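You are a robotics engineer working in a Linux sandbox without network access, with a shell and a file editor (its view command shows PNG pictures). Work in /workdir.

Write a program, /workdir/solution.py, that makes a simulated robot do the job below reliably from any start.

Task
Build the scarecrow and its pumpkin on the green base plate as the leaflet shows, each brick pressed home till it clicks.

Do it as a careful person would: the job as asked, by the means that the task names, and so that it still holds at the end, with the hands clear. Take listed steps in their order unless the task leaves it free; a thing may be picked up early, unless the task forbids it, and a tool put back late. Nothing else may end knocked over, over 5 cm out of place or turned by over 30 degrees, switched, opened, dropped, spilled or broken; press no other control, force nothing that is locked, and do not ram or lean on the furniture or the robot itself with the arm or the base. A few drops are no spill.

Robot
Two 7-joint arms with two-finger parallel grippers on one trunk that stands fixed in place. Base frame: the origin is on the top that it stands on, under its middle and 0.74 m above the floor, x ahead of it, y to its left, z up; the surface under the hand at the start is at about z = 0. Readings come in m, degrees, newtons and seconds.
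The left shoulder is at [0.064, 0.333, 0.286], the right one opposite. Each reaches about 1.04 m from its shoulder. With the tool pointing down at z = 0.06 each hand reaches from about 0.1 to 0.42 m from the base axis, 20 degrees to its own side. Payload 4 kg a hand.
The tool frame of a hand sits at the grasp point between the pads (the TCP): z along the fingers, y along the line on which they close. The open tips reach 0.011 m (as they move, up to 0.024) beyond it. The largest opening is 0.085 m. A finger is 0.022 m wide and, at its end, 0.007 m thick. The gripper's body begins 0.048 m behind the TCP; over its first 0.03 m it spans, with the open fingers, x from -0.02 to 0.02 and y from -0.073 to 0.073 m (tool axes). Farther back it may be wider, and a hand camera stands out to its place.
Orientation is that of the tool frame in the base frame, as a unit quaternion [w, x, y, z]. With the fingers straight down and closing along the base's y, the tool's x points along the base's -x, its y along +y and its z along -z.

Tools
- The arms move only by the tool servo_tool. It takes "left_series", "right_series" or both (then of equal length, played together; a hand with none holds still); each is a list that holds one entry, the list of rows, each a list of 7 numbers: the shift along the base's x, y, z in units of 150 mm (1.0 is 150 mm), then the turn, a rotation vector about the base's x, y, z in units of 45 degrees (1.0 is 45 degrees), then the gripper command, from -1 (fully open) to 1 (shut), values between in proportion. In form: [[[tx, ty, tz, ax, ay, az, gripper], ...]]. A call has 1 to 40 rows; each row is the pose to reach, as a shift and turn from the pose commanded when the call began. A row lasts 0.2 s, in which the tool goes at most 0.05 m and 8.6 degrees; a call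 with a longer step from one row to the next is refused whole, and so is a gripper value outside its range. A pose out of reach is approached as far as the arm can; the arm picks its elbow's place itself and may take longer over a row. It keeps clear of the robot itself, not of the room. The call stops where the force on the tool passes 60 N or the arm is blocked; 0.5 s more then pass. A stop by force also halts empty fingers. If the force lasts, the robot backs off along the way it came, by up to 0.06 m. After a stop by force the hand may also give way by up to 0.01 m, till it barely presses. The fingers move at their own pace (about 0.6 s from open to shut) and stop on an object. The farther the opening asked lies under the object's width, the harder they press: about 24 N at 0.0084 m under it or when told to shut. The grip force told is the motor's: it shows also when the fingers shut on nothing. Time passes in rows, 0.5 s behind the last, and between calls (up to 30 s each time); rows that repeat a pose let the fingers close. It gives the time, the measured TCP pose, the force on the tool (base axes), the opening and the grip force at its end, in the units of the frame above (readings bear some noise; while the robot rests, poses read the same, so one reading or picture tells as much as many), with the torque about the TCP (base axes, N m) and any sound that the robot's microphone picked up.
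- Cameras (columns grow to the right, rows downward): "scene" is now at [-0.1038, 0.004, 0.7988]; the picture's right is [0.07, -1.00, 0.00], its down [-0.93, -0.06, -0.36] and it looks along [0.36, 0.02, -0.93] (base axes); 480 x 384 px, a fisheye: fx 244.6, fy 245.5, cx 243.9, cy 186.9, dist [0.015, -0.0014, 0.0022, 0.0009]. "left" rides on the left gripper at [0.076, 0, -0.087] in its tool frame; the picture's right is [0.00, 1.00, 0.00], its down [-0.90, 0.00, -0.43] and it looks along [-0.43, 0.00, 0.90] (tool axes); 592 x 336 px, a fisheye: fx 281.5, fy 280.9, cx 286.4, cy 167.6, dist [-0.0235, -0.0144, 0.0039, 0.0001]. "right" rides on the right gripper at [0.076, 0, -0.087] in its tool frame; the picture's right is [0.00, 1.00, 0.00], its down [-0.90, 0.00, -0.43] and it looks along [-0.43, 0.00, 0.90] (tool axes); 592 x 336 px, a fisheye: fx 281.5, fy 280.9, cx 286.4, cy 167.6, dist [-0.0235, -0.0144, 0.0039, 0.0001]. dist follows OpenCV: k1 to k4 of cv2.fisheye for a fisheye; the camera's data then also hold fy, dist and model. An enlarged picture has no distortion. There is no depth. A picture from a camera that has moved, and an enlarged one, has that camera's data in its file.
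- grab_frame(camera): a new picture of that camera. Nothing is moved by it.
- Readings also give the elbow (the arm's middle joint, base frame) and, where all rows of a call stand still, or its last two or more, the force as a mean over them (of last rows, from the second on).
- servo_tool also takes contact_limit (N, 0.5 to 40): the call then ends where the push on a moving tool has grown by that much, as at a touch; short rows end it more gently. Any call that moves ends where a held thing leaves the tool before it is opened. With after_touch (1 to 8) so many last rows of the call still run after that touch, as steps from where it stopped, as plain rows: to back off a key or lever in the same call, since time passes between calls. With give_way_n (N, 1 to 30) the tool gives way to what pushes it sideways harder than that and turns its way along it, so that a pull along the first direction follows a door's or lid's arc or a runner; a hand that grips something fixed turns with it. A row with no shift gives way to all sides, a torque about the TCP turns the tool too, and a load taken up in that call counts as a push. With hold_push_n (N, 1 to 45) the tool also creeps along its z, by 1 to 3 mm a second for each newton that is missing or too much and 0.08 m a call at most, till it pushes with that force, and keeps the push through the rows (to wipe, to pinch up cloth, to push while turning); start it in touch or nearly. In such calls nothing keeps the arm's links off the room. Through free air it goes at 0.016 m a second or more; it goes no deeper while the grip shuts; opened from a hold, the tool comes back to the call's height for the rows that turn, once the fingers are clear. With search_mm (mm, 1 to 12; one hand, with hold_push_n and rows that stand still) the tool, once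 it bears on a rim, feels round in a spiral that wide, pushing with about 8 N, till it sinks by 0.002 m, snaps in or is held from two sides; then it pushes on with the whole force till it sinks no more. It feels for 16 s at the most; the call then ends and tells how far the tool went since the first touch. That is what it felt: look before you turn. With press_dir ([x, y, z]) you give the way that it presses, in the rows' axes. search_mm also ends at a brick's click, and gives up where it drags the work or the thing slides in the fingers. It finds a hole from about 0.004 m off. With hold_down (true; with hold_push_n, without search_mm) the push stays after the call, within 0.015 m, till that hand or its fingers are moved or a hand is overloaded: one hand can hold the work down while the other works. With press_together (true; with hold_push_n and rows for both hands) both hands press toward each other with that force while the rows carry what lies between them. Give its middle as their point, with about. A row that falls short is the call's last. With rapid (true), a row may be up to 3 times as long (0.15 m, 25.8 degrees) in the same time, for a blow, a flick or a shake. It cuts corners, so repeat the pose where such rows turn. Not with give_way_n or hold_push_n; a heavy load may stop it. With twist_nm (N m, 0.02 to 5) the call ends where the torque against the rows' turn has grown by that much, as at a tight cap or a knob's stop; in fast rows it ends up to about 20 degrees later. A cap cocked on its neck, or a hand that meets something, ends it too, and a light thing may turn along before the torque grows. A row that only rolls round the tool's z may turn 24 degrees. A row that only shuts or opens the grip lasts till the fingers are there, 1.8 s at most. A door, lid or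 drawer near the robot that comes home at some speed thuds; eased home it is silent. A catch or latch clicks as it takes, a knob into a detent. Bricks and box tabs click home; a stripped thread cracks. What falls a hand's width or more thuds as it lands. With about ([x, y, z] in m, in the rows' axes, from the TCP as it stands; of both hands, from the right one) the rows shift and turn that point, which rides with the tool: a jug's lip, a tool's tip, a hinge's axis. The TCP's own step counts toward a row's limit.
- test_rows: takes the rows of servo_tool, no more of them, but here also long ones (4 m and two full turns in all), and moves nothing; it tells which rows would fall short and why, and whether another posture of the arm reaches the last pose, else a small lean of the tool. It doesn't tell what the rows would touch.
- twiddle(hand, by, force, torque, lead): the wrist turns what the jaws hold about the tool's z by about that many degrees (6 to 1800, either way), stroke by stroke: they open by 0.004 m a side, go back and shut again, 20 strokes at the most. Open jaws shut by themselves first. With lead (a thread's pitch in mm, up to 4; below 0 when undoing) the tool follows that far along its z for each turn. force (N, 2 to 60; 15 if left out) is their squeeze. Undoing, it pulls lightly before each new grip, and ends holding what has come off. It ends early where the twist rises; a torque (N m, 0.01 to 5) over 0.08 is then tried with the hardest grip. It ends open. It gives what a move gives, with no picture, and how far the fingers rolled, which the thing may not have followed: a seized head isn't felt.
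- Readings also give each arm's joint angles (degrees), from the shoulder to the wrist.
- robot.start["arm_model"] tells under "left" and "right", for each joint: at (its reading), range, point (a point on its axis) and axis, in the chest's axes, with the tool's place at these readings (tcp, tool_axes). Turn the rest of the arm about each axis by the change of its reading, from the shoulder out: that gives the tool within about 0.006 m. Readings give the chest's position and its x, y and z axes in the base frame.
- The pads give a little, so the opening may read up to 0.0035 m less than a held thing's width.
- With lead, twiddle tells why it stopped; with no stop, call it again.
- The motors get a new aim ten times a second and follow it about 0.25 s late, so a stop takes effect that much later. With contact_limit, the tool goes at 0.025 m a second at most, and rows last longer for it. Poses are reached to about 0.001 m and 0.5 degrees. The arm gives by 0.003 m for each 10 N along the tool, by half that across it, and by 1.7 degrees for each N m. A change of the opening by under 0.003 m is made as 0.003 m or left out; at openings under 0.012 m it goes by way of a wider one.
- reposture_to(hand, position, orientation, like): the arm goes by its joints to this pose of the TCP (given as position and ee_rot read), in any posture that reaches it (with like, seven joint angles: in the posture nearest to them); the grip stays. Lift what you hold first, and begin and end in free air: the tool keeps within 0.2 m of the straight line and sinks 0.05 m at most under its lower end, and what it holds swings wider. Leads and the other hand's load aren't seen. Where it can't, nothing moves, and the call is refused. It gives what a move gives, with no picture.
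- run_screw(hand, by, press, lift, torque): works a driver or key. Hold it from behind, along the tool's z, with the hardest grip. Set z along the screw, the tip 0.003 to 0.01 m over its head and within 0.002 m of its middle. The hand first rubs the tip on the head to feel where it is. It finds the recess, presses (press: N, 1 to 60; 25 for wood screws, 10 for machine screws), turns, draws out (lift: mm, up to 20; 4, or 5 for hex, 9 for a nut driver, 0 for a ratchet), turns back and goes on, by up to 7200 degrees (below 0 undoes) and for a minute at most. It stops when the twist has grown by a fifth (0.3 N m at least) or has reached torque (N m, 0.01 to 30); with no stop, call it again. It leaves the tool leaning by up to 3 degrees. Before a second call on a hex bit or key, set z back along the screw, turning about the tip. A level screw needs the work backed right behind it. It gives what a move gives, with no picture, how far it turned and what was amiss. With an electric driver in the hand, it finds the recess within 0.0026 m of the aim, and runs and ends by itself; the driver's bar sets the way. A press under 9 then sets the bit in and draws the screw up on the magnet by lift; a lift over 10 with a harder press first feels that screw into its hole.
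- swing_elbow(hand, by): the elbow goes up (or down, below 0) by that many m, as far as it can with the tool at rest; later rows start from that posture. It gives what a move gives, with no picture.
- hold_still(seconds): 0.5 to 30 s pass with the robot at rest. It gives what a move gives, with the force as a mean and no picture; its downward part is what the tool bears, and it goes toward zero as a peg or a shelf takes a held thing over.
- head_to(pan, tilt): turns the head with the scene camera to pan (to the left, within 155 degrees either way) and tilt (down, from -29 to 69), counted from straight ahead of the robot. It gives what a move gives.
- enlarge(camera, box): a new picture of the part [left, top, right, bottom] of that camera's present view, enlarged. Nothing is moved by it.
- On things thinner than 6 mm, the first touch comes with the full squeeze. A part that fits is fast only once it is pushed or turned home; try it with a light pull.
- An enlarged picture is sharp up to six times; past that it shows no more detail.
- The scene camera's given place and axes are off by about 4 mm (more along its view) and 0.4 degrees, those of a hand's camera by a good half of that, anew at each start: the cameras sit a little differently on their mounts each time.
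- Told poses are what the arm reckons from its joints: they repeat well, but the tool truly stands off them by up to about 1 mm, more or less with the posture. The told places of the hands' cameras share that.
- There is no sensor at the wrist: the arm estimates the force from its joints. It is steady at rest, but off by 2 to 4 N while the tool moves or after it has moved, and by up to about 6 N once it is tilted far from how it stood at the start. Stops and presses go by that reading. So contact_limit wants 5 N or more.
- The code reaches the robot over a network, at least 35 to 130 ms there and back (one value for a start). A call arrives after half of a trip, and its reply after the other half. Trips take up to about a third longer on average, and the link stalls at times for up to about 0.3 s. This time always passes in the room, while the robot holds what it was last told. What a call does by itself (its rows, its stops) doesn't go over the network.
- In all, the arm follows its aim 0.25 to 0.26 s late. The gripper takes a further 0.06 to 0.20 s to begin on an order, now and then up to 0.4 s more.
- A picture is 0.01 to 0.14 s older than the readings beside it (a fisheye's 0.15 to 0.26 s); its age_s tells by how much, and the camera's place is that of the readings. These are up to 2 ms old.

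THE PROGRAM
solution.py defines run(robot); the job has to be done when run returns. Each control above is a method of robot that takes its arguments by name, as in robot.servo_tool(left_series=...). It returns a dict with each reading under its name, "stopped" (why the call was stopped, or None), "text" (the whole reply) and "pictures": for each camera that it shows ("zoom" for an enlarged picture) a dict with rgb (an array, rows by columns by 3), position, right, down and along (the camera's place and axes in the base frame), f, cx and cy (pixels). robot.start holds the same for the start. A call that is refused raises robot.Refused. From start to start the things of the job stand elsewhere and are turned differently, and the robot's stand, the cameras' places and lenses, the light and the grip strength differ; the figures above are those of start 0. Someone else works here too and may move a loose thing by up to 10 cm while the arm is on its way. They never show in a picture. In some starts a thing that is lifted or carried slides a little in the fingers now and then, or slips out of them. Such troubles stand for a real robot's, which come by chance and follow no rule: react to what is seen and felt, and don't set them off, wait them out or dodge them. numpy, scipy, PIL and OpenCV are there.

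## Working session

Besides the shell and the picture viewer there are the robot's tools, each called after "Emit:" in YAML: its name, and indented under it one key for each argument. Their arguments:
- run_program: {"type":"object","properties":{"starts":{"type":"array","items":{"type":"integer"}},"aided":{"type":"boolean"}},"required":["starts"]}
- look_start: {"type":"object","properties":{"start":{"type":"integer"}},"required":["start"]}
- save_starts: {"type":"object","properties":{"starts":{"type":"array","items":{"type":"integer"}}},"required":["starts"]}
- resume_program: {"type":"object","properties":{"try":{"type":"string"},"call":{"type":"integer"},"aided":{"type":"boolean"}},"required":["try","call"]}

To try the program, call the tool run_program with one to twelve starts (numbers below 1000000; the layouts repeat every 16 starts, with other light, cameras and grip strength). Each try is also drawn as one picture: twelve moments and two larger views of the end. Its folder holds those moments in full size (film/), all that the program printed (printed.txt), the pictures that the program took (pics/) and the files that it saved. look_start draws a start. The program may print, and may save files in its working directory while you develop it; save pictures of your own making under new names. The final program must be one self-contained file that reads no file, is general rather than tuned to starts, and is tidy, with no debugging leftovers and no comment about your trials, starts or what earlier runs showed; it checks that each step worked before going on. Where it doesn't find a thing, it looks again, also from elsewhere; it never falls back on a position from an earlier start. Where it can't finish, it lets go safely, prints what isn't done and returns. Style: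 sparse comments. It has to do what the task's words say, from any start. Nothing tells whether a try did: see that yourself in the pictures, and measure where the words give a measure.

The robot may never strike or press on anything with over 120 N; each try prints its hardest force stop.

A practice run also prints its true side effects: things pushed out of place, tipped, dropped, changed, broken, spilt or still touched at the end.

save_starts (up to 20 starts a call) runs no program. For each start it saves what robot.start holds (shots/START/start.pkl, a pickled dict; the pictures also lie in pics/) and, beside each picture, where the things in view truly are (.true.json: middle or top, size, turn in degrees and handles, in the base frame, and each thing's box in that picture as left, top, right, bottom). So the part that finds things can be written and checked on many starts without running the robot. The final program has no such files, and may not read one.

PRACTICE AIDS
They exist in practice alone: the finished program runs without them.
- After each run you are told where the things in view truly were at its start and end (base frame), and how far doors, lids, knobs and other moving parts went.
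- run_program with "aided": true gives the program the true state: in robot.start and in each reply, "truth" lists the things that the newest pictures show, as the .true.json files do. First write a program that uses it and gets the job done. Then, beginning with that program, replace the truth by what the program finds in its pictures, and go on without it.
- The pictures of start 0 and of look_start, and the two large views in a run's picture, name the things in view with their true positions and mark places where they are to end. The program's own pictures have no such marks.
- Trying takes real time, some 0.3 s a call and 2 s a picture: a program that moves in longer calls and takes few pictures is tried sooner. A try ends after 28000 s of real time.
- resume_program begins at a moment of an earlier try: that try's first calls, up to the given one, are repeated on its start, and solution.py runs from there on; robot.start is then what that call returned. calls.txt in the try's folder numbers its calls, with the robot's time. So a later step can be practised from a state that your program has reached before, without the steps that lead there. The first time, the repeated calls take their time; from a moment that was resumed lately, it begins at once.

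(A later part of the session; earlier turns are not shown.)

```bash
cd /workdir && cat src/50_planning.py
```

```text
# ---------------------------------------------------------------- choosing grasps

LOOKING_DISTANCE = 0.075
RELEASE_GAP = 0.004
SEATING_TILTS = (0, -10, 10, -18, 18, -25, 25, -32, 32)
CARRYING_TILTS = (0, -12, 12, -24, 24, -34, 34, -44, 44)
AXES = np.vstack([np.eye(3), -np.eye(3)])


def upward(kind, frame):
    """The direction in the brick that points up."""
    up = AXES[(AXES @ frame[2, :3]).argmax()]
    return unit(frame[2, :3] * [1, 1, 0]) if kind.cylinder and not up[2] else up


def standing(up):
    """An attitude in which a given direction in the brick points up."""
    side = unit(np.cross(up, np.eye(3)[np.abs(up).argmin()]))
    return pose(matrix=np.array([side, np.cross(up, side), up]))


def next_ups(kind, up):
    """The directions in a fallen brick to bring up next, each a quarter turn that the fingers can span."""
    sideways = [turn(Z, a)[:3, 0] for a in range(0, 360, 30 if kind.cylinder else 90)]
    if up[2]:
        spanned = [new for new in sideways if extent(kind.body, np.cross(up, new)) < 0.033]
        return [new for new in spanned if extent(kind.body, new) < 0.02] or spanned
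    return [Z] if extent(kind.body, np.cross(up, Z)) < 0.033 else [X, -X]


def extent(solid, direction):
    if solid.cylinder:
        return np.hypot(*direction[:2]) * solid.half[0] + abs(direction[2]) * solid.half[2]
    return np.abs(direction) @ solid.half


class Grasp:
    """The tool's pose in the brick's frame, and the fingers' opening on the way there."""

    def __init__(self, tool, width, opening, cost):
        self.tool, self.width, self.opening, self.cost = tool, width, opening, cost


def grasps(kind, frame, tilts):
    up = upward(kind, frame)
    box = kind.body if up[2] > 0 else kind.hull
    if kind.cylinder:
        closings = [turn(Z, a)[:3, 0] for a in range(0, 360, 15)] if up[2] else [np.cross(up, Z), np.cross(Z, up)]
    else:
        closings = [axis for axis in AXES if not axis @ up]
    height = 2 * extent(box, up)
    depths = {height - 0.0012: 0} if height < 0.012 else {min(height - 0.006, 0.024): 0, min(height - 0.0105, 0.018): 0.6}
    for closing in closings:
        width, along = 2 * extent(box, closing), np.cross(up, closing)
        spare = extent(box, along) - 0.01
        offsets = [0.0] + [s * d for d in (0.006, 0.016, 0.032, 0.048) if d < spare and not kind.cylinder for s in (1, -1)]
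        for tilt, offset, depth, space in itertools.product(tilts, offsets, depths, (0.008, 0.0035)):
            matrix = np.c_[along, closing, -up] @ turn(Y, tilt)[:3, :3]
            slope = abs(np.sin(np.radians(tilt)))
            if width + 2 * space > FULL_OPENING or depth - 0.011 * slope < 0.001:
                continue
            tip = box.frame[:3, 3] + along * (offset + 0.007 * matrix[:, 2] @ along)
            tip = tip + up * (height / 2 - depth + 0.011 * slope)
            cost = abs(tilt) * (0.15 if height < 0.012 else 0.04) + 120 * abs(offset) + depths[depth]
            cost += 20 * max(width - 0.032, 0) + (0.5 if space < 0.005 else 0)
            yield Grasp(pose(tip - matrix[:, 2] * tip_reach(width), matrix), width, width + 2 * space, cost)


def turning_grasps(kind, up, new):
    """Slanting grasps with which the hand clears the table both before and after a quarter turn."""
    width = 2 * extent(kind.hull, np.cross(up, new))
    for sign, tilt, space in itertools.product((1, -1), (45, 35, 55), (0.008, 0.0035)):
        closing, cos, sin = sign * np.cross(up, new), np.cos(np.radians(tilt)), np.sin(np.radians(tilt))
        along, tip = -up * cos - new * sin, kind.hull.frame[:3, 3]
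        for way, slope in ((up, sin), (new, cos)):
            half = extent(kind.hull, way)
            tip = tip + way * max(half - 0.02, 0.011 * slope + 0.002 - half)
        tool = pose(tip - along * tip_reach(width), np.c_[np.cross(closing, along), closing, along])
        yield Grasp(tool, width, width + 2 * space, 0.5 if space < 0.005 else 0)


def cargo_skin(kind, grasp):
    return np.vstack([hand_skin(grasp.width), apply(inverse(grasp.tool), kind.skin)])


def lifted(tool):
    return shift(z=0.025) @ tool @ shift(z=-0.025)


class Goal:
    """Where a brick is to go; with no step it is only put down."""

    def __init__(self, frame, step=None, cost=0.0):
        self.frame, self.step, self.cost = frame, step, cost


class Plan:
    def __init__(self, arm, brick, grasp, goal, cost):
        self.arm, self.brick, self.grasp, self.goal, self.cost = arm, brick, grasp, goal, cost
        self.tool = brick.frame @ grasp.tool
        self.approach = self.tool @ shift(z=-LOOKING_DISTANCE)


class Planner:
    def __init__(self, world):
        self.world = world
        self.barred = []
        self.worst_direct = 3.5

    def above(self, goal, kind, held):
        """The tool's pose from which a held brick goes straight down to its goal."""
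        rise = 0.045
        if goal.step:
            rise = max(rise, self.world.top() + 0.025 + kind.height - goal.frame[2, 3])
        return shift(z=rise) @ goal.frame @ inverse(held)

    def strain(self, arm, tool):
        """A cost for working near the ends of the arm's reach."""
        stretch = arm.chain.stretch(tool)
        if not 0.25 < stretch < 0.726 or any(a is arm and gap(tool, t)[0] < 0.03 and gap(tool, t)[1] < 12 for a, t in self.barred):
            return np.inf
        return 12 * max(stretch - 0.64, 0) + 12 * max(0.3 - stretch, 0)

    def arrival(self, arm, target, opening, solids):
        """The joints with which the empty hand gets to a pose, or None."""
        if gap(arm.aim, target)[0] < 0.05 and gap(arm.aim, target)[1] < 20:
            start, joints = arm.aim, arm.joints
        else:
            start, joints = arm.chain.perch(target)
        route = next(arm.chain.routes(joints, start, target, hand_skin(opening), solids), None)
        return route and route[1]

    def delivery(self, arm, joints, start, kind, grasp, goal, solids):
        """Whether a held brick can be brought to its goal."""
        tool, above = goal.frame @ grasp.tool, self.above(goal, kind, inverse(grasp.tool))
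        routes = arm.chain.routes(joints, start, above, cargo_skin(kind, grasp), solids)
        return any(arm.chain.track(end, straight(above, shift(z=-0.008) @ tool)) for _, end in itertools.islice(routes, 3))

    def best_goal(self, arm, joints, start, kind, grasp, goals, solids):
        options = []
        for goal in goals:
            tool = goal.frame @ grasp.tool
            options.append((goal.cost + self.strain(arm, tool) + 0.003 * gap(tool, start)[1], goal, tool))
        tries = 0
        for cost, goal, tool in sorted(options, key=lambda option: option[0]):
            if np.isinf(cost) or tries == 3:
                break
            opening = grasp.width + 2 * RELEASE_GAP
            if all(hand_room(shift(z=z) @ tool, opening, solids) > 0.0005 for z in (0, 0.02, 0.05, 0.09)):
                tries += 1
                if self.delivery(arm, joints, start, kind, grasp, goal, solids):
                    return cost, goal
        return np.inf, None

    def plan(self, brick, arms, choice, goals, limit=np.inf):
        """The cheapest way to pick a brick with one of a choice of grasps and bring it to a goal, or None."""
        things, ground = self.world.things(brick), self.world.ground()
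        options = []
        for grasp, arm in itertools.product(choice, arms):
            tool = brick.frame @ grasp.tool
            cost = grasp.cost + self.strain(arm, tool) + (0.4 if arm.parked else 0)
            if gap(arm.aim, tool)[0] < 0.13:
                cost += min(0.02 * gap(arm.aim, tool)[1], 0.7)
            options.append((cost, arm, grasp, tool))
        best, tries = None, 0
        for cost, arm, grasp, tool in sorted(options, key=lambda option: option[0]):
            if cost >= limit or tries == 60:
                break
            room = min(hand_room(tool @ shift(z=-back), grasp.opening, things) for back in (0, 0.012, 0.03))
            cost += 400 * max(0.005 - room, 0) + 600 * max(0.0025 - room, 0)
            if room < 0.0005 or cost >= limit or hand_room(tool, grasp.width + 0.006, ground) < 0.0003 \
                    or hand_room(tool, grasp.opening, ground) < 0.0003:
                continue
            ends = [goal for goal in goals if np.isfinite(self.strain(arm, goal.frame @ grasp.tool))
                    and hand_room(goal.frame @ grasp.tool, grasp.width + 2 * RELEASE_GAP, ground + things) > 0.0005]
            if not ends:
                continue
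            tries += 1
            approach = tool @ shift(z=-LOOKING_DISTANCE)
            joints = self.arrival(arm, approach, grasp.opening, self.world.solids())
            result = joints is not None and arm.chain.track(joints, straight(approach, tool) + straight(tool, lifted(tool)))
            if result:
                more, goal = self.best_goal(arm, result[0], lifted(tool), brick.kind, grasp, ends, ground + things)
                if cost + more < limit:
                    limit = cost + more
                    best = Plan(arm, brick, grasp, goal, limit)
                    limit -= 0.15
        return best

    def seats(self, step):
        return [Goal(self.world.plate @ step.seat @ turn(Z, angle), step) for angle in step.kind.turns]

    def resting_places(self, brick, arms):
        """A few free points on the board that both the given arms and the building arm reach well."""
        def merit(spot):
            point, room = spot
            reach = min(abs(arm.chain.polar(point)[0] - 0.45) for arm in arms)
            distance = apart(point, self.world.plate[:3, 3])
            return 20 * room - 6 * max(reach - 0.1, 0) - 2 * distance - 12 * max(0.17 - distance, 0)
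        chosen = []
        for point, _ in sorted(self.world.free_spots(brick), key=merit, reverse=True):
            if len(chosen) < 4 and all(np.linalg.norm(point - other) > 0.06 for other in chosen):
                chosen.append(point)
        return chosen

    def put_downs(self, brick, up, arms):
        return [Goal(resting(brick.kind, turn(Z, yaw) @ standing(up), point, point[2]), cost=0.2 * k)
                for k, point in enumerate(self.resting_places(brick, arms)) for yaw in range(0, 360, 45)]

    def toward(self, step, brick, arms):
        """The next move that gets a brick nearer to its seat: straight there, turned over or to a better place."""
        if upward(brick.kind, brick.frame)[2] < 1:
            return self.turn_over(brick, arms) or self.aside(brick, arms)
        choice = grasps(brick.kind, brick.frame, SEATING_TILTS)
        return self.plan(brick, arms, choice, self.seats(step), self.worst_direct) or self.aside(brick, arms)

    def aside(self, brick, arms):
        goals = self.put_downs(brick, upward(brick.kind, brick.frame), arms)
        return self.plan(brick, arms, grasps(brick.kind, brick.frame, CARRYING_TILTS), goals)

    def turn_over(self, brick, arms):
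        up, best = upward(brick.kind, brick.frame), None
        for new in next_ups(brick.kind, up):
            choice, goals = turning_grasps(brick.kind, up, new), self.put_downs(brick, new, arms)
            best = self.plan(brick, arms, choice, goals, best.cost if best else np.inf) or best
        return best

    def pressing_poses(self, arm, point):
        """Poses of the shut hand with its tips on a point, the most upright first."""
        solids, facing = self.world.solids(), split_turn(DOWN, arm.aim)[1]
        for tilt, yaw in itertools.product(SEATING_TILTS, (0, 90, -90, 180)):
            tips = pose(point) @ turn(Z, facing + yaw) @ DOWN @ turn(Y, tilt)
            tool = tips @ shift(0.011 * np.sign(tilt), 0, -tip_reach(0))
            if np.isfinite(self.strain(arm, tool)) and hand_room(shift(z=0.004) @ tool, 0, solids) > 0.002:
                yield tool

    def choose_facing(self, arms):
        """The plate looks the same both ways round: take the way in which the pumpkin is easiest to set."""
        world, step = self.world, STEPS[-1]
        loose, world.loose, world.built = world.loose, [], STEPS[:-1]
        options = []
        for plate in (world.plate, world.plate @ turn(Z, 180)):
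            world.plate = plate
            stand_in = Brick(step.kind, None)
            stand_in.frame = resting(step.kind, np.eye(4), self.resting_places(stand_in, arms)[0], BOARD_SIZE[2])
            plan = self.plan(stand_in, arms, grasps(step.kind, stand_in.frame, SEATING_TILTS), self.seats(step))
            options.append((plan.cost if plan else np.inf, plate))
        world.plate, world.loose, world.built = min(options, key=lambda option: option[0])[1], loose, []
        note('facing', [round(o[0], 1) for o in options])  #D

    def boxed_in(self, brick, arms):
        """Whether the scarecrow, once it has grown, will be in the way of picking this brick."""
        world = self.world
        if apart(brick.middle, world.plate[:3, 3]) > 0.2:
            return False
        built, loose = world.built, world.loose
        last = max(k for k, step in enumerate(STEPS) if step.kind is brick.kind)
        world.built, world.loose = STEPS[:last], [brick]
        plan = self.toward(STEPS[last], brick, arms)
        world.built, world.loose = built, loose
        return plan is None or plan.cost > 2.4

    def viewpoints(self, arm, point, distance, lowest, unlike=None):
        """Tool poses from which the hand's camera sees a point, the easiest first."""
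        solids = self.world.solids()
        walls = self.world.trunk + self.world.furniture()
        options = []
        for yaw, tilt in itertools.product(range(0, 360, 30), (0, -20, 20, -40, 35)):
            attitude = turn(Z, yaw) @ DOWN @ turn(Y, tilt)
            tool = pose(point - apply(attitude @ CAMERA_MOUNT, distance * Z)) @ attitude
            roll = wrap(yaw + 180 - arm.chain.polar(tool[:3, 3])[1])
            if tool[2, 3] > lowest and (unlike is None or gap(tool, unlike)[1] > 110):
                options.append((self.strain(arm, tool) + 0.03 * abs(tilt) + 0.006 * abs(abs(roll) - 60), tool))
        for cost, tool in sorted(options, key=lambda option: option[0]):
            eye = apply(tool, CAMERA_MOUNT[:3, 3])
            if np.isfinite(cost) and hand_room(tool, FULL_OPENING, solids) > 0.015 \
                    and hidden(disc(point, 0.03), eye, walls).mean() < 0.3 \
                    and self.arrival(arm, tool, FULL_OPENING, solids) is not None:
                yield tool
```

```bash
cd /workdir && cat src/60_crew.py
```

```text
# ---------------------------------------------------------------- getting about and looking round

PARKING_AZIMUTH = 135
FREE = (0.006, 0.006, 0.006, 5, 5, 5)
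LEVEL = (0.006, 0.006, 0.0005, 0.05, 0.05, 5)


def fit_twice(view, shape, guess, reach=0.003, slack=FREE):
    return Fit(view, shape, Fit(view, shape, guess, slack, reach).frame, slack, 0.0008)


class Crew:
    """The two arms and the three cameras, and what they know of the table."""

    def __init__(self, robot):
        self.robot = robot
        self.arms = [Arm(robot, "left"), Arm(robot, "right")]
        self.head, self.head_frame = Lens(robot, "scene"), None
        self.world = World([arm.chain.shoulder for arm in self.arms])
        self.planner = Planner(self.world)
        self.stale = True

    def move(self, arm, target, skin=None):
        skin = hand_skin(arm.opening) if skin is None else skin
        routes = arm.chain.routes(arm.joints, arm.aim, target, skin, self.world.solids())
        for path, _ in itertools.islice(routes, 5):
            if arm.can_follow(path):
                return arm.go(path + path[-1:])
        raise NoWay(f"no way for the {arm.name} arm")

    def rise(self, arm):
        if arm.aim[2, 3] < SAFE_HEIGHT - 0.005:
            target = arm.chain.raised(arm.aim, SAFE_HEIGHT, straighten=True)
            try:
                self.move(arm, target)
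            except NoWay:
                back = arm.aim @ shift(z=-0.05)
                arm.follow(straight(arm.aim, back) + straight(back, target))

    def swing(self, arm, tool, splits=2):
        """Takes a raised arm by its joints to the perch over a tool pose, if need be in parts."""
        target, joints = arm.chain.perch(tool)
        try:
            arm.reposture(target, joints)
        except self.robot.Refused:
            if not splits:
                raise NoWay(f"the {arm.name} arm cannot swing round") from None
            halfway = np.mean([arm.chain.polar(frame[:3, 3])[1] for frame in (arm.aim, target)])
            self.swing(arm, arm.chain.toward(halfway), splits - 1)
            self.swing(arm, tool, splits - 1)

    def park(self, arm):
        if not arm.parked:
            self.rise(arm)
            self.swing(arm, arm.chain.toward(PARKING_AZIMUTH * np.sign(arm.chain.shoulder[1])))
            arm.parked = True

    def bring(self, arm, target, directly=False):
        """Takes an empty hand to a pose, with the other arm out of the way."""
        for other in self.arms:
            if other is not arm:
                self.park(other)
        if directly or gap(arm.aim, target)[0] < 0.05 and gap(arm.aim, target)[1] < 20:
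            with contextlib.suppress(NoWay):
                return self.move(arm, target)
        self.rise(arm)
        self.swing(arm, target)
        try:
            self.move(arm, target)
        except NoWay:
            self.planner.barred.append((arm, target))
            raise

    def bring_to_view(self, arm, point, distance, lowest=0.08, unlike=None):
        arm.opening = FULL_OPENING
        for tool in itertools.islice(self.planner.viewpoints(arm, point, distance, lowest, unlike), 4):
            with contextlib.suppress(NoWay):
                self.bring(arm, tool)
                return
        raise NoWay(f"the {arm.name} hand finds no place to look from")

    def learn_white(self, lens, view):
        world = self.world
        points = apply(world.board, np.mgrid[-0.31:0.31:0.01, -0.09:0.09:0.01, BOARD_SIZE[2]:1].reshape(3, -1).T)
        points = points[view.shows(points) & ~hidden(points, view.eye, [s.grown(0.008) for s in world.things()])]
        if len(points) > 20:
            colours = view.colours(points)
            lens.white = view.white = np.median(colours[colours.sum(1) >= np.percentile(colours.sum(1), 40)], 0)

    def fit_structure(self, arm, view, radius):
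        """The plate with what is built on it, where it was or else within a radius; None if it is not seen."""
        world = self.world
        shape, guess = world.structure(), world.plate

        def fitted(frame):
            if arm.calibrated and world.plate_is_level() and world.off_board(frame[:3, 3]) < -0.05:
                first = Fit(view, shape, level(frame, PLATE_TOP), LEVEL, 0.003)
                return Fit(view, shape, level(first.frame, PLATE_TOP), LEVEL, 0.0012)
            return fit_twice(view, shape, frame)

        fits = [fitted(guess)]
        for height in (0, -0.006, 0.006):
            if any(fit.agreement > 0.55 for fit in fits):
                break
            plate = locate(view, BASE, guess[:3, 3], radius, lambda point: BOARD_SIZE[2] + height)
            if plate:
                frame = BASE.nearest_twin(plate.frame, guess)
                fits += [fitted(frame @ turn(Z, t)) for t in ((0, 180) if world.built else (0,))]
        best = max(fits, key=lambda fit: fit.agreement)
        if len(fits) > 1 or best.agreement < .5: note("structure", len(fits), best.outline, best.detail, best.shown)  #D
        return best if best.agreement > 0.42 else None

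    def look_at_structure(self, arm, unlike=None):
        """Looks at the plate from above with an empty hand."""
        world = self.world
        height = world.top() - world.plate[2, 3]
        self.bring_to_view(arm, world.plate[:3, 3] + 0.6 * height * Z, 0.2 + 0.45 * height, world.top() + 0.045, unlike)
        view = arm.look(np.vstack([s.grown(0.012).corners() for s in [BASE.hull.placed(world.plate)] + world.tower()]))
        if arm.lens.white is None:
            view.white = self.head.white
            self.learn_white(arm.lens, view)
        fit = self.fit_structure(arm, view, 0.04)
        if fit is None:
            raise Missing("the plate is not where it was")
        return fit

    def calibrate(self, arm):
        """Finds how a hand's camera sits on its mount, from two looks at the plate."""
        world = self.world
        first = self.look_at_structure(arm)
        second = self.look_at_structure(arm, unlike=arm.aim)
        seen = [(fit.view.frame, inverse(fit.view.frame) @ fit.frame) for fit in (first, second)]
        flat = world.plate_is_level()

        def plate_at(x):
            return shift(*x[6:8], PLATE_TOP + x[8]) @ turn(Z, x[9])

        def errors(x):
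            weights = np.array([4e-4, 4e-4, 4e-4, 0.004, 0.004, 0.003]) * (1 if flat else [1, 1, 1, 20, 20, 1])
            misses = [difference(camera @ moved(np.eye(4), x[:6]) @ plate, plate_at(x)) / weights for camera, plate in seen]
            return np.r_[np.ravel(misses), x[:3] / [0.003, 0.003, 0.005], x[3:6] / 0.005, x[8] / (1e-4 if flat else 0.003)]

        start = np.r_[np.zeros(6), first.frame[:2, 3], 0, heading(first.frame)]
        result = least_squares(errors, start, x_scale=[1e-3] * 9 + [0.1])
        note("calibration", arm.name, result.x[:3] * 1e3, np.degrees(result.x[3:6]), "worst", np.abs(result.fun).max(), first.agreement, second.agreement, arm.lens.white)  #D
        if np.abs(result.fun).max() > 6:
            world.plate = level(second.frame, world.plate[2, 3])
            raise Trouble("the two looks at the plate disagree")
        arm.lens.correction = moved(np.eye(4), result.x[:6])
        offset = (plate_at(result.x) - world.plate)[:3, 3] * [1, 1, 0]
        if not any(other.calibrated for other in self.arms) and np.linalg.norm(offset) < 0.02:
            world.nudge(offset)
            self.head.correction = inverse(self.head_frame) @ pose(offset) @ self.head_frame
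        world.plate, arm.calibrated = plate_at(result.x), True

    def head_view(self, points):
        view = self.head.picture(self.head_frame, points)[0]
        arms = self.world.trunk[len(MAST):] + [solid for arm in self.arms for solid in arm.body()]
        view.screens = MAST + [solid.grown(-0.25 * solid.half.min()) for solid in arms]
        return view

    def survey(self):
        """Parks the arms and goes over the whole table with the head camera."""
        world = self.world
        for arm in self.arms:
            self.park(arm)
        if self.head_frame is None:
            self.robot.head_to(pan=0, tilt=68.5)
            self.head_frame = camera_frame(self.robot.grab_frame(camera="scene")["pictures"]["scene"])
        wide = self.head_view(disc((0.3, 0, 0), 1.0))
        self.find_furniture(wide)
        centres = np.array([(x, y, 0.0) for x in (0.2, 0.62) for y in (-0.57, -0.19, 0.19, 0.57)])
        tiles = [self.head_view(disc(centre, 0.27)) for centre in centres]
        for tile in tiles:
            tile.screens += [s.grown(0.003) for s in world.furniture()]
        self.find_plate(tiles)
        found = []
        for centre, tile in zip(centres, tiles):
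            tile.screens += [s.grown(0.004) for s in world.tower()]
            found += bricks_in(tile, world.floor,
                               lambda p: apart(centre, p) < apart(centres, p).min() + 0.02 and self.in_reach(p), 0.6)
        out_of_sight = [b for b in world.loose if hidden(b.solid.corners(), wide.eye, tiles[0].screens).mean() > 0.3]
        world.loose = []
        self.merge([self.levelled(brick) for brick in found] + out_of_sight)
        self.stale = False
        note_stock(world)  #D

    def in_reach(self, point):
        return point[0] > -0.03 and self.world.off_board(point) < 0.27

    def find_furniture(self, view):
        world = self.world
        links = np.vstack([np.linspace(*arm.chain.forward(arm.joints)[1][[1, 3]], 30) for arm in self.arms])
        grey = np.median(view.colours(links[view.contains(view.project(links))]), 0)
        board, score = find_pale(view, paleness(view, grey), board_probes, 180, lambda places: np.abs(places[:, 1]) < 0.6)
        note("board", board[:2, 3] * 1e3, heading(board), score)  #D
        if score > 0.3:
            world.board = board
        if world.board is None:
            raise Missing("the board is not in sight")
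        self.learn_white(self.head, view)

        def beside_board(places):
            return np.abs(world.off_board(places) - 0.22) < 0.15

        world.leaflet = world.bin = None
        for name, probes, period in (("leaflet", leaflet_probes, 360), ("bin", bin_probes, 180)):
            frame, score = find_pale(view, paleness(view, grey), probes, period, beside_board)
            note(name, frame[:2, 3] * 1e3, heading(frame), score)  #D
            if score > 0.3:
                setattr(world, name, frame)
                view.screens = view.screens + world.furniture()

    def find_plate(self, tiles):
        world, seen = self.world, []
        for tile in tiles:
            for point in coloured_spots(tile, "green")[:1]:
                if self.in_reach(point) and tile.contains(tile.project(disc(point, 0.04))).all():
                    plate = locate(tile, BASE, point, BASE.radius, lambda p: BOARD_SIZE[2])
                    if plate:
                        seen.append((plate.merit, plate.frame, tile))
        if not seen:
            raise Missing("the plate is not in sight")
        _, frame, tile = max(seen, key=lambda entry: entry[0])
        frame = level(frame, PLATE_TOP)
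        if world.plate is not None:
            frame = BASE.nearest_twin(frame, world.plate)
            if world.built and gap(frame, world.plate)[1] > 10:
                frame = max(frame, frame @ turn(Z, 180), key=lambda f: Fit(tile, world.structure(), f, [0.003] * 3 + [2] * 3).outline)
        if world.plate is None or gap(frame, world.plate)[0] > 0.008 or gap(frame, world.plate)[1] > 3:
            world.plate = frame

    def levelled(self, brick):
        """From afar, tilts are trusted only at the board's edge."""
        edge = self.world.off_board(brick.solid.corners())
        if lean(brick.frame) < 25 and (edge.min() > 0.003 or edge.max() < 0):
            attitude = turn(Z, heading(brick.frame))
            brick.frame = resting(brick.kind, attitude, brick.middle, self.world.floor(brick.middle))
        return brick

    def merge(self, bricks):
        """Adds bricks to those known; of two in one place the one that was seen better stays."""
        kept = []
        for brick in sorted(bricks + self.world.loose, key=lambda b: -b.merit):
            if all(min(brick.solid.distance(b.middle), b.solid.distance(brick.middle)) > 0.004 for b in kept):
                kept.append(brick)
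        self.world.loose = kept

    def take_stock(self, arm, point, radius):
        """Takes a picture with a hand's camera and brings the bricks within a radius of a point up to date."""
        world = self.world
        view = arm.look(np.vstack([disc(point + z * Z, radius) for z in (-0.01, 0.02)]))
        view.screens += world.trunk + [s.grown(0.002) for s in world.tower() + world.furniture()]
        found = bricks_in(view, world.floor, lambda p: apart(p, point) < radius, 0.8)
        followed = [refine(view, b.kind, b.frame, 0.004) for b in world.loose if apart(b.middle, point) < radius]
        found = [b for b in found if b.merit > 0.45] + [b for b in followed if b.merit > 0.62]
        for brick in found:
            if view.shows(brick.solid.corners()).mean() > 0.7 or apart(brick.middle, point) < 0.02 and brick.merit > 0.6:
                brick.merit += 1
        world.loose = [b for b in world.loose if not view.shows(b.solid.grown(0.005).corners()).all()
                       or apart(b.middle, point) > radius - 0.015]
        for brick in world.loose:
            brick.merit = min(brick.merit, 0.99)
        self.merge(found)
        return [brick for brick in found if brick in world.loose]

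    def look_on_structure(self, arm, kind):
        """Looks for a brick that has come to lie on what is built."""
        world = self.world
        fit = self.look_at_structure(arm)
        world.plate, view, tower = fit.frame, fit.view, world.tower()
        view.screens += [solid for step, solid in zip(world.built, tower) if step.kind is kind]
        seen = []
        for support, frame in [(BASE, world.plate)] + [(step.kind, world.plate @ step.seat) for step in world.built]:
            floor = frame[2, 3] + STUD_HEIGHT
            brick = locate(view, kind, apply(frame, 0.012 * Z), support.radius, lambda point: floor)
            if brick and brick.merit > 0.55 and all(solid.distance(brick.middle) > 0.001 for solid in tower):
                seen.append(brick)
        note("on structure", [(b.middle.round(3), round(b.merit, 2)) for b in seen])  #D
        self.merge(sorted(seen, key=lambda brick: brick.merit)[-1:])

    def blind_spots(self):
        """Points on the table that the head camera cannot see, nearest to the board first."""
        world = self.world
        grid = np.mgrid[0.02:0.95:0.02, -0.8:0.8:0.02, 0.012:1].reshape(3, -1).T
        solids = world.trunk + world.furniture() + world.tower()
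        screens = solids + [s for arm in self.arms if arm.parked for s in arm.body()]
        free = np.min([s.distance(grid) for s in solids], 0) > 0.015
        points = grid[free & hidden(grid, self.head_frame[:3, 3], screens) & (world.off_board(grid) < 0.2)]
        return points[np.argsort(world.off_board(points))]

    def arms_for(self, point):
        return sorted(self.arms, key=lambda a: abs(a.chain.polar(point)[0] - 0.4) - 0.1 * a.calibrated + 0.1 * a.parked)

    def arm_at(self, point):
        """The arm that is at work, or else the one that is best placed for a point."""
        arm = min(self.arms_for(point), key=lambda a: a.parked)
        self.ready(arm)
        return arm

    def look_round(self, point, again=False):
        for arm in self.arms_for(point):
            with contextlib.suppress(NoWay):
                self.ready(arm)
                self.bring_to_view(arm, point, 0.3, unlike=arm.aim if again else None)
                found = self.take_stock(arm, point, 0.15)
                note("search", point * 1e3, [b.kind.name for b in found])  #D
                return

    def search(self, kind):
        """Looks with the hands' cameras, first where the head camera sees badly, until a brick of a kind shows."""
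        world = self.world
        for arm in self.arms:
            self.park(arm)
        doubtful = [b.middle for b in world.loose if b.kind.colour == kind.colour and b.merit < 0.62]
        everywhere = np.mgrid[0.0:0.95:0.05, -0.8:0.8:0.05, 0.012:1].reshape(3, -1).T
        everywhere = everywhere[np.argsort(world.off_board(everywhere))]
        points = np.vstack(doubtful + [self.blind_spots(), everywhere[world.off_board(everywhere) < 0.27]])
        while not world.of_kind(kind):
            if not len(points):
                raise Stuck(f"no {kind.name} is to be found")
            point = points[apart(points, points[0]) < 0.12][:60].mean(0)
            points = points[1:][apart(points[1:], point) > 0.1]
            self.look_round(point)

    def ready(self, arm):
        if not arm.calibrated:
            self.calibrate(arm)
```

```bash
cd /workdir && cat src/70_job.py src/80_run.py
```

```text
# ---------------------------------------------------------------- handling bricks

LIGHT_PRESS, GRIP_PRESS, TOP_PRESS = 17, 25, 50  # N
ENGAGED, SEATED = 0.0035, 0.0015  # heights over the seat
DABS = [(0, 0)] * 3 + [0.0006 * turn(Z, angle)[:2, 0] for angle in (0, 180, 60, 240, 120, 300)]


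def pressing_force(step):
    """Less for the bricks that overhang."""
    return TOP_PRESS if abs(step.seat[0, 3]) < 0.04 else GRIP_PRESS


class Load:
    """A brick in a hand; held is its pose in the tool's frame."""

    def __init__(self, plan):
        self.arm, self.kind, self.grasp, self.goal = plan.arm, plan.brick.kind, plan.grasp, plan.goal
        self.held, self.setbacks = inverse(plan.grasp.tool), 0

    def is_held(self):
        return abs(self.arm.width - self.grasp.width) < 0.005

    def check(self):
        if not self.is_held():
            raise Trouble(f"the {self.kind.name} is not between the fingers")

    def skin(self):
        return np.vstack([hand_skin(self.grasp.width), apply(self.held, self.kind.skin)])

    def fit(self, view):
        """Finds the brick in a picture from its hand, also if it has slid."""
        guess, tips = view.tool @ self.held, view.tool @ shift(z=0.015)
        slides = itertools.product((0, -0.004, 0.004, -0.008, 0.008), (0, 0.004, -0.004, 0.008), (0, -8, 8, -18, 18))
        fits = []
        for x, z, pitch in sorted(slides, key=lambda s: abs(s[0]) + abs(s[1]) + 0.0004 * abs(s[2])):
            slid = tips @ shift(x, 0, z) @ turn(Y, pitch) @ inverse(tips) @ guess
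            fits.append(fit_twice(view, self.kind.shape, slid, 0.002))
            if fits[-1].agreement > 0.5:
                break
        best = max(fits, key=lambda fit: fit.agreement)
        note_held(self, view, best, len(fits))  #D
        self.held = inverse(view.tool) @ best.frame
        return best.frame


class Handler(Crew):
    load = None

    def look_closely(self, plan, replan):
        """Goes over a brick and plans anew from a close look, till the hand is where the plan begins."""
        arm, kind = plan.arm, plan.brick.kind
        for _ in range(4):
            arm.opening = max(plan.grasp.opening, 0.06)
            self.bring(arm, plan.approach)
            point = plan.brick.middle
            for radius in (kind.radius + 0.035, 0.17):
                found = [brick for brick in self.take_stock(arm, point, radius) if brick.kind is kind]
                if found:
                    break
            else:
                self.world.forget(plan.brick)
                raise (Missing if plan.brick.merit > 0.6 else Trouble)(f"the {kind.name} is not where it was")
            brick = min(found, key=lambda b: apart(b.middle, point))
            note("  seen", (brick.middle - point) * 1e3, "z", brick.solid.corners()[:, 2].min() * 1e3, "lean", lean(brick.frame), "merit", brick.merit)  #D
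            plan = replan(brick, [arm])
            if plan is None:
                raise Trouble(f"the {arm.name} hand cannot take the {kind.name}")
            note_plan(plan)  #D
            distance, angle = gap(plan.approach, arm.aim)
            if distance < 0.025 and angle < 15 and brick.merit > 1:
                return plan
        self.bring(arm, plan.approach)
        return plan

    def pick(self, plan):
        arm, name = plan.arm, plan.brick.kind.name
        arm.opening = plan.grasp.opening
        near = plan.tool @ shift(z=-0.028)
        path = straight(arm.aim, plan.approach) + straight(plan.approach, near)
        self.planner.barred.append((arm, plan.tool))
        if not arm.can_follow(path + [plan.tool]):
            raise NoWay(f"the {arm.name} hand does not get to the {name}")
        arm.go(path)
        for _ in range(2):
            stopped = arm.follow(straight(arm.aim, plan.tool, 0.005), contact_limit=8)
            if not stopped or gap(arm.tool, plan.tool)[0] < 0.002:
                break
        else:
            arm.follow(straight(arm.aim, plan.approach))
            raise Trouble(f"the fingers met something at the {name}")
        arm.grip(0)
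        load = Load(plan)
        if not load.is_held():
            arm.grip(plan.grasp.opening)
            arm.follow(straight(arm.aim, plan.approach))
            raise Trouble(f"the fingers missed the {name}")
        self.load = load
        self.planner.barred.clear()
        self.world.forget(plan.brick)
        arm.go(straight(arm.aim, lifted(plan.tool), 0.02))
        load.check()

    def release(self):
        load, self.load = self.load, None
        load.arm.grip(min(load.grasp.width + 2 * RELEASE_GAP, FULL_OPENING))

    def sight(self, seat, touching=False):
        """One picture of the held brick over the structure. Returns the tool's pose with the brick seated."""
        world, load = self.world, self.load
        arm, kind = load.arm, load.kind
        load.check()
        brick = kind.hull.placed(arm.tool @ load.held)
        below = kind.hull.placed(world.plate @ seat).grown(0.016)
        view = arm.look(np.vstack([brick.grown(0.006).corners(), below.corners(), disc(world.plate[:3, 3], 0.05)]))
        view.screens.append(kind.hull.placed(load.fit(view)).grown(0.0005))
        structure = self.fit_structure(arm, view, 0.06)
        if structure:
            note_sight(world, load, seat, view, structure)  #D
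            world.plate = structure.frame
        elif not touching:
            raise Missing("the plate is not where it was")
        return moved(arm.tool, difference(world.plate @ seat @ inverse(load.held), view.tool))

    def hover(self, goal, seat):
        """Brings the held brick to just over its seat, looking on the way."""
        load, arm = self.load, self.load.arm
        self.move(arm, self.planner.above(goal, load.kind, load.held), load.skin())
        seated = self.sight(seat)
        if apart(seated[:3, 3], arm.aim[:3, 3]) > 0.012 or gap(seated, arm.aim)[1] > 25:
            raise Trouble(f"the {load.kind.name} is too far from its seat")
        for height in (0.045, 0.012):
            rise = arm.aim[2, 3] - seated[2, 3]
            if rise > height + 0.02:
                across = straight(arm.aim, shift(z=rise) @ seated)
                down = straight(across[-1], shift(z=height) @ seated, 0.015)
                arm.go(across + down + down[-1:])
                seated = self.sight(seat)
        arm.settle(shift(z=0.007) @ seated)
        return seated

    def engage(self, seat, seated):
        """Sets the brick down and presses, anew till it slips onto the studs. Returns its height over the seat."""
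        load, arm = self.load, self.load.arm
        clicks, force = arm.clicks, GRIP_PRESS
        for offset in DABS:
            arm.dab(shift(*offset, 0.0015) @ seated, 0.0055)
            load.check()
            note("  dab", difference(arm.tool, seated)[:3] * 1e3, arm.force[2])  #D
            arm.press(LIGHT_PRESS, seated[2, 3] - 0.002)
            if arm.clicks == clicks:
                arm.press(force, arm.tool[2, 3] - 0.0012)
            held, seated = load.held, self.sight(seat, touching=True)
            height = arm.tool[2, 3] - seated[2, 3]
            if arm.clicks > clicks or height < ENGAGED:
                break
            if height > 0.007:
                arm.back_off(0.03)
                raise Trouble(f"something is under the {load.kind.name}")
            if gap(held, load.held)[0] > 0.001:
                force = LIGHT_PRESS
            # It stands on the studs: their known height tells how far the picture erred along the line of sight.
            ray = arm.tool[:3, :3] @ (load.held[:3, 3] - CAMERA_MOUNT[:3, 3])
            seated = pose(ray / ray[2] * np.clip(height - STUD_HEIGHT, -0.0007, 0.0007)) @ seated
            arm.unload()
        return height

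    def set_brick(self, goal):
        world, load = self.world, self.load
        arm, seat = load.arm, inverse(world.plate) @ goal.frame
        seated = self.hover(goal, seat)
        clicks = arm.clicks
        height = self.engage(seat, seated)
        arm.unload()
        self.release()
        if arm.clicks > clicks and height < SEATED:
            world.built.append(goal.step)
        else:
            world.loose.append(Brick(load.kind, shift(z=height) @ world.plate @ seat))
        top = self.planner.above(goal, load.kind, load.held)
        arm.go(straight(arm.aim, shift(z=top[2, 3] - arm.aim[2, 3]) @ arm.aim))

    def press_on(self, arm, frame, force, clicks=1):
        """Presses on the middle of a brick's studs with the shut fingers. Returns whether that clicked."""
        arm.grip(0)
        for tool in itertools.islice(self.planner.pressing_poses(arm, apply(frame, STUD_HEIGHT * Z)), 6):
            with contextlib.suppress(NoWay):
                self.bring(arm, shift(z=0.025) @ tool, directly=not arm.parked)
                break
        else:
            raise NoWay(f"the {arm.name} hand does not get over the brick")
        before = arm.clicks
        arm.settle(shift(z=0.003) @ tool)
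        arm.press(force, tool[2, 3] - 0.009, clicks)
        arm.back_off(0.035)
        return arm.clicks > before

    def press_home(self, step, brick):
        """Presses on a brick that stands loose on its seat, and sees what came of it."""
        world, arm = self.world, self.arm_at(brick.middle)
        clicked = self.press_on(arm, brick.frame, pressing_force(step))
        brick.pressed = True
        if not clicked:
            fit = self.look_at_structure(arm)
            world.plate = fit.frame
            seen = refine(fit.view, step.kind, shift(z=0.002) @ world.plate @ step.seat)
            note("  after press", difference(seen.frame, world.plate @ step.seat)[:3] * 1e3, seen.merit)  #D
            if seen.merit < 0.5:
                world.forget(brick)
                return self.find_dropped(arm, step.kind, brick.middle)
            brick.frame = seen.frame
            if gap(seen.frame, world.plate @ step.seat)[0] > 0.0025:
                raise Trouble(f"the {step.name} does not go down")
            if not self.press_on(arm, brick.frame, pressing_force(step) + 5):
                print(f"The {step.name} sits flush, but no click was heard.")
        world.forget(brick)
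        world.built.append(step)

    def put_down(self, goal):
        load, arm = self.load, self.load.arm
        self.move(arm, self.planner.above(goal, load.kind, load.held), load.skin())
        load.check()
        load.fit(arm.look(load.kind.hull.placed(arm.tool @ load.held).grown(0.015).corners()))
        tool = goal.frame @ inverse(load.held)
        arm.go(straight(arm.aim, shift(z=0.012) @ tool))
        self.lower_and_let_go(shift(z=-0.001) @ tool)

    def lower_and_let_go(self, tool):
        load, arm = self.load, self.load.arm
        arm.follow(straight(arm.aim, tool, 0.004), contact_limit=7)
        load.check()
        self.world.loose.append(Brick(load.kind, arm.tool @ load.held))
        self.release()
        arm.go(straight(arm.aim, lifted(arm.aim), 0.02))

    def deliver(self, goal):
        self.load.goal = goal
        if goal.step:
            self.set_brick(goal)
        else:
            self.put_down(goal)

    def find_dropped(self, arm, kind, point):
        """Looks for a brick round the point over which it left the fingers."""
        world = self.world
        known, below = len(world.of_kind(kind)), point * [1, 1, 0] + 0.015 * Z
        looks = [lambda: self.look_round(below), lambda: self.look_round(below, again=True)]
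        if world.off_plate(point) < 0.1:
            looks.insert(0 if world.off_plate(point) < 0.01 else 1, lambda: self.look_on_structure(arm, kind))
        self.stale = True
        self.rise(arm)
        for look in looks:
            look()
            if len(world.of_kind(kind)) > known:
                self.stale = False
                return

    def find_plate_again(self, arm):
        """Looks for the plate from higher up with the hand that holds a brick."""
        world, load = self.world, self.load
        self.move(arm, arm.chain.raised(arm.aim, max(arm.aim[2, 3], world.top() + 0.15)), load.skin())
        view = arm.look(disc(world.plate[:3, 3], 0.2))
        view.screens.append(load.kind.hull.placed(view.tool @ load.held).grown(0.001))
        fit = self.fit_structure(arm, view, 0.13)
        if fit is None:
            load.setbacks += 2
        else:
            world.plate, self.stale = fit.frame, False


# ---------------------------------------------------------------- the job

class Job(Handler):
    def carry_out(self, plan, replan):
        note_plan(plan)  #D
        if not plan.arm.calibrated:
            return self.calibrate(plan.arm)
        plan = self.look_closely(plan, replan)
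        self.pick(plan)
        self.deliver(plan.goal)
        if not plan.goal.step:
            self.planner.worst_direct = np.inf

    def move_aside(self, bricks):
        """Moves the first of some bricks that can be taken to a free place. Returns whether there was one."""
        for brick in bricks:
            plan = self.planner.aside(brick, self.arms)
            if plan:
                self.carry_out(plan, self.planner.aside)
                return True
        return False

    def place_load(self):
        """Finds a new way for a brick that is still in the hand."""
        load, arm, planner = self.load, self.load.arm, self.planner
        load.setbacks += 1
        brick, step = Brick(load.kind, arm.tool @ load.held), load.goal.step
        grasp = Grasp(inverse(load.held), load.grasp.width, load.grasp.opening, 0)
        choices = [planner.seats(step)] if step and load.setbacks < 3 else []
        if load.setbacks < 6:
            choices += [planner.put_downs(brick, upward(load.kind, frame), [arm]) for frame in (load.goal.frame, brick.frame)]
        for goals in choices:
            goal = planner.best_goal(arm, arm.joints, arm.aim, load.kind, grasp, goals, self.world.solids())[1]
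            if goal:
                return self.deliver(goal)
        self.lower_and_let_go(shift(z=-brick.solid.corners()[:, 2].min()) @ arm.aim)

    def recover(self):
        """Empties the hands and brings what is known of the table up to date."""
        if self.load and self.load.is_held():
            if self.stale and self.load.setbacks < 2:
                self.find_plate_again(self.load.arm)
            self.place_load()
        elif self.load:
            arm, kind = self.load.arm, self.load.kind
            self.release()
            self.find_dropped(arm, kind, arm.tool[:3, 3])
        if self.stale:
            self.survey()
        if any(arm.pops for arm in self.arms):
            self.mend()

    def mend(self):
        """Presses the scarecrow together again after a joint was heard to come apart."""
        world = self.world
        arm = self.arm_at(world.plate[:3, 3])
        world.plate = self.look_at_structure(arm).frame
        for other in self.arms:
            other.pops = 0
        for step in world.built:
            frame = world.plate @ step.seat
            if all(solid.distance(apply(frame, 0.006 * Z)) > 0 for solid in world.tower()):
                self.press_on(arm, frame, pressing_force(step), clicks=len(STEPS))

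    def advance(self, step):
        """Makes one move toward the next step of the leaflet."""
        world, planner = self.world, self.planner
        if not world.of_kind(step.kind):
            self.search(step.kind)
        seat = world.plate @ step.seat
        for brick in world.of_kind(step.kind):
            distance, angle = gap(step.kind.nearest_twin(brick.frame, seat), shift(z=0.003) @ seat)
            if distance < 0.003 and angle < 4 and not brick.pressed:
                return self.press_home(step, brick)
        if self.move_aside([brick for brick in world.strays() if brick.kind is not step.kind]):
            return
        bricks = [brick for brick in world.strays() if brick.kind is step.kind] or world.of_kind(step.kind)
        replan = functools.partial(planner.toward, step)
        plans = [plan for plan in (replan(brick, self.arms) for brick in bricks) if plan]
        best = min(plans, key=lambda p: p.cost + (0 if p.goal.step else 3) - 4 * min(p.brick.merit, 0.6), default=None)
        if best is None:
            self.clear_round(bricks[0].solid, bricks[0])
        elif best.goal.step or np.isfinite(planner.worst_direct) or lean(best.brick.frame) > 45:
            self.carry_out(best, replan)
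        elif not self.move_aside([b for b in world.loose if b is not best.brick and world.off_plate(b.middle) < 0.06]):
            self.carry_out(best, replan)

    def clear_round(self, solid, brick):
        """Makes room round a brick that cannot be taken as it lies."""
        if self.planner.barred:
            return self.planner.barred.clear()
        others = sorted((b for b in self.world.loose if b is not brick), key=lambda b: solid.distance(b.middle))
        if not self.move_aside([b for b in others if solid.distance(b.middle) < 0.08]):
            self.world.forget(brick)
            raise Missing(f"the {brick.kind.name} cannot be taken")

    def make_room(self):
        """Moves a brick away that the scarecrow would box in. Returns whether there is none left."""
        return not self.move_aside(brick for brick in self.world.loose if self.planner.boxed_in(brick, self.arms))

    def persist(self, action, tries):
        """Repeats an action, putting right what goes wrong, till it returns that it is done."""
        for _ in range(tries):
            try:
                self.recover()
                if action():
                    return True
            except (Trouble, self.robot.Refused) as trouble:
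                note("!!", trouble)  #D
                self.stale |= isinstance(trouble, Missing)
        return False

    def build(self, step):
        if step not in self.world.built:
            self.advance(step)
        return step in self.world.built

    def work(self):
        if not self.persist(lambda: self.planner.choose_facing(self.arms) or True, 3):
            raise Stuck("the board and the plate are not to be found")
        for step in STEPS:
            if step.kind is HIPS:
                self.persist(self.make_room, 5)
            self.planner.worst_direct = 3.5
            if not self.persist(functools.partial(self.build, step), 20):
                raise Stuck(f"the {step.name} could not be set")
        self.persist(lambda: True, 3)

    def clear_hands(self):
        for _ in range(6):
            with contextlib.suppress(Trouble, self.robot.Refused):
                if self.load and self.load.is_held():
                    self.load.setbacks = max(self.load.setbacks, 3)
                    self.place_load()
                for arm in self.arms:
                    self.park(arm)
                return


def run(robot):
    robot = spy(robot)  #D
    job = Job(robot)
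    try:
        job.work()
    except Stuck as reason:
        left = ", ".join(step.name for step in STEPS if step not in job.world.built)
        print(f"Not finished: {reason}. Still to be set: {left}.")
    job.clear_hands()
```

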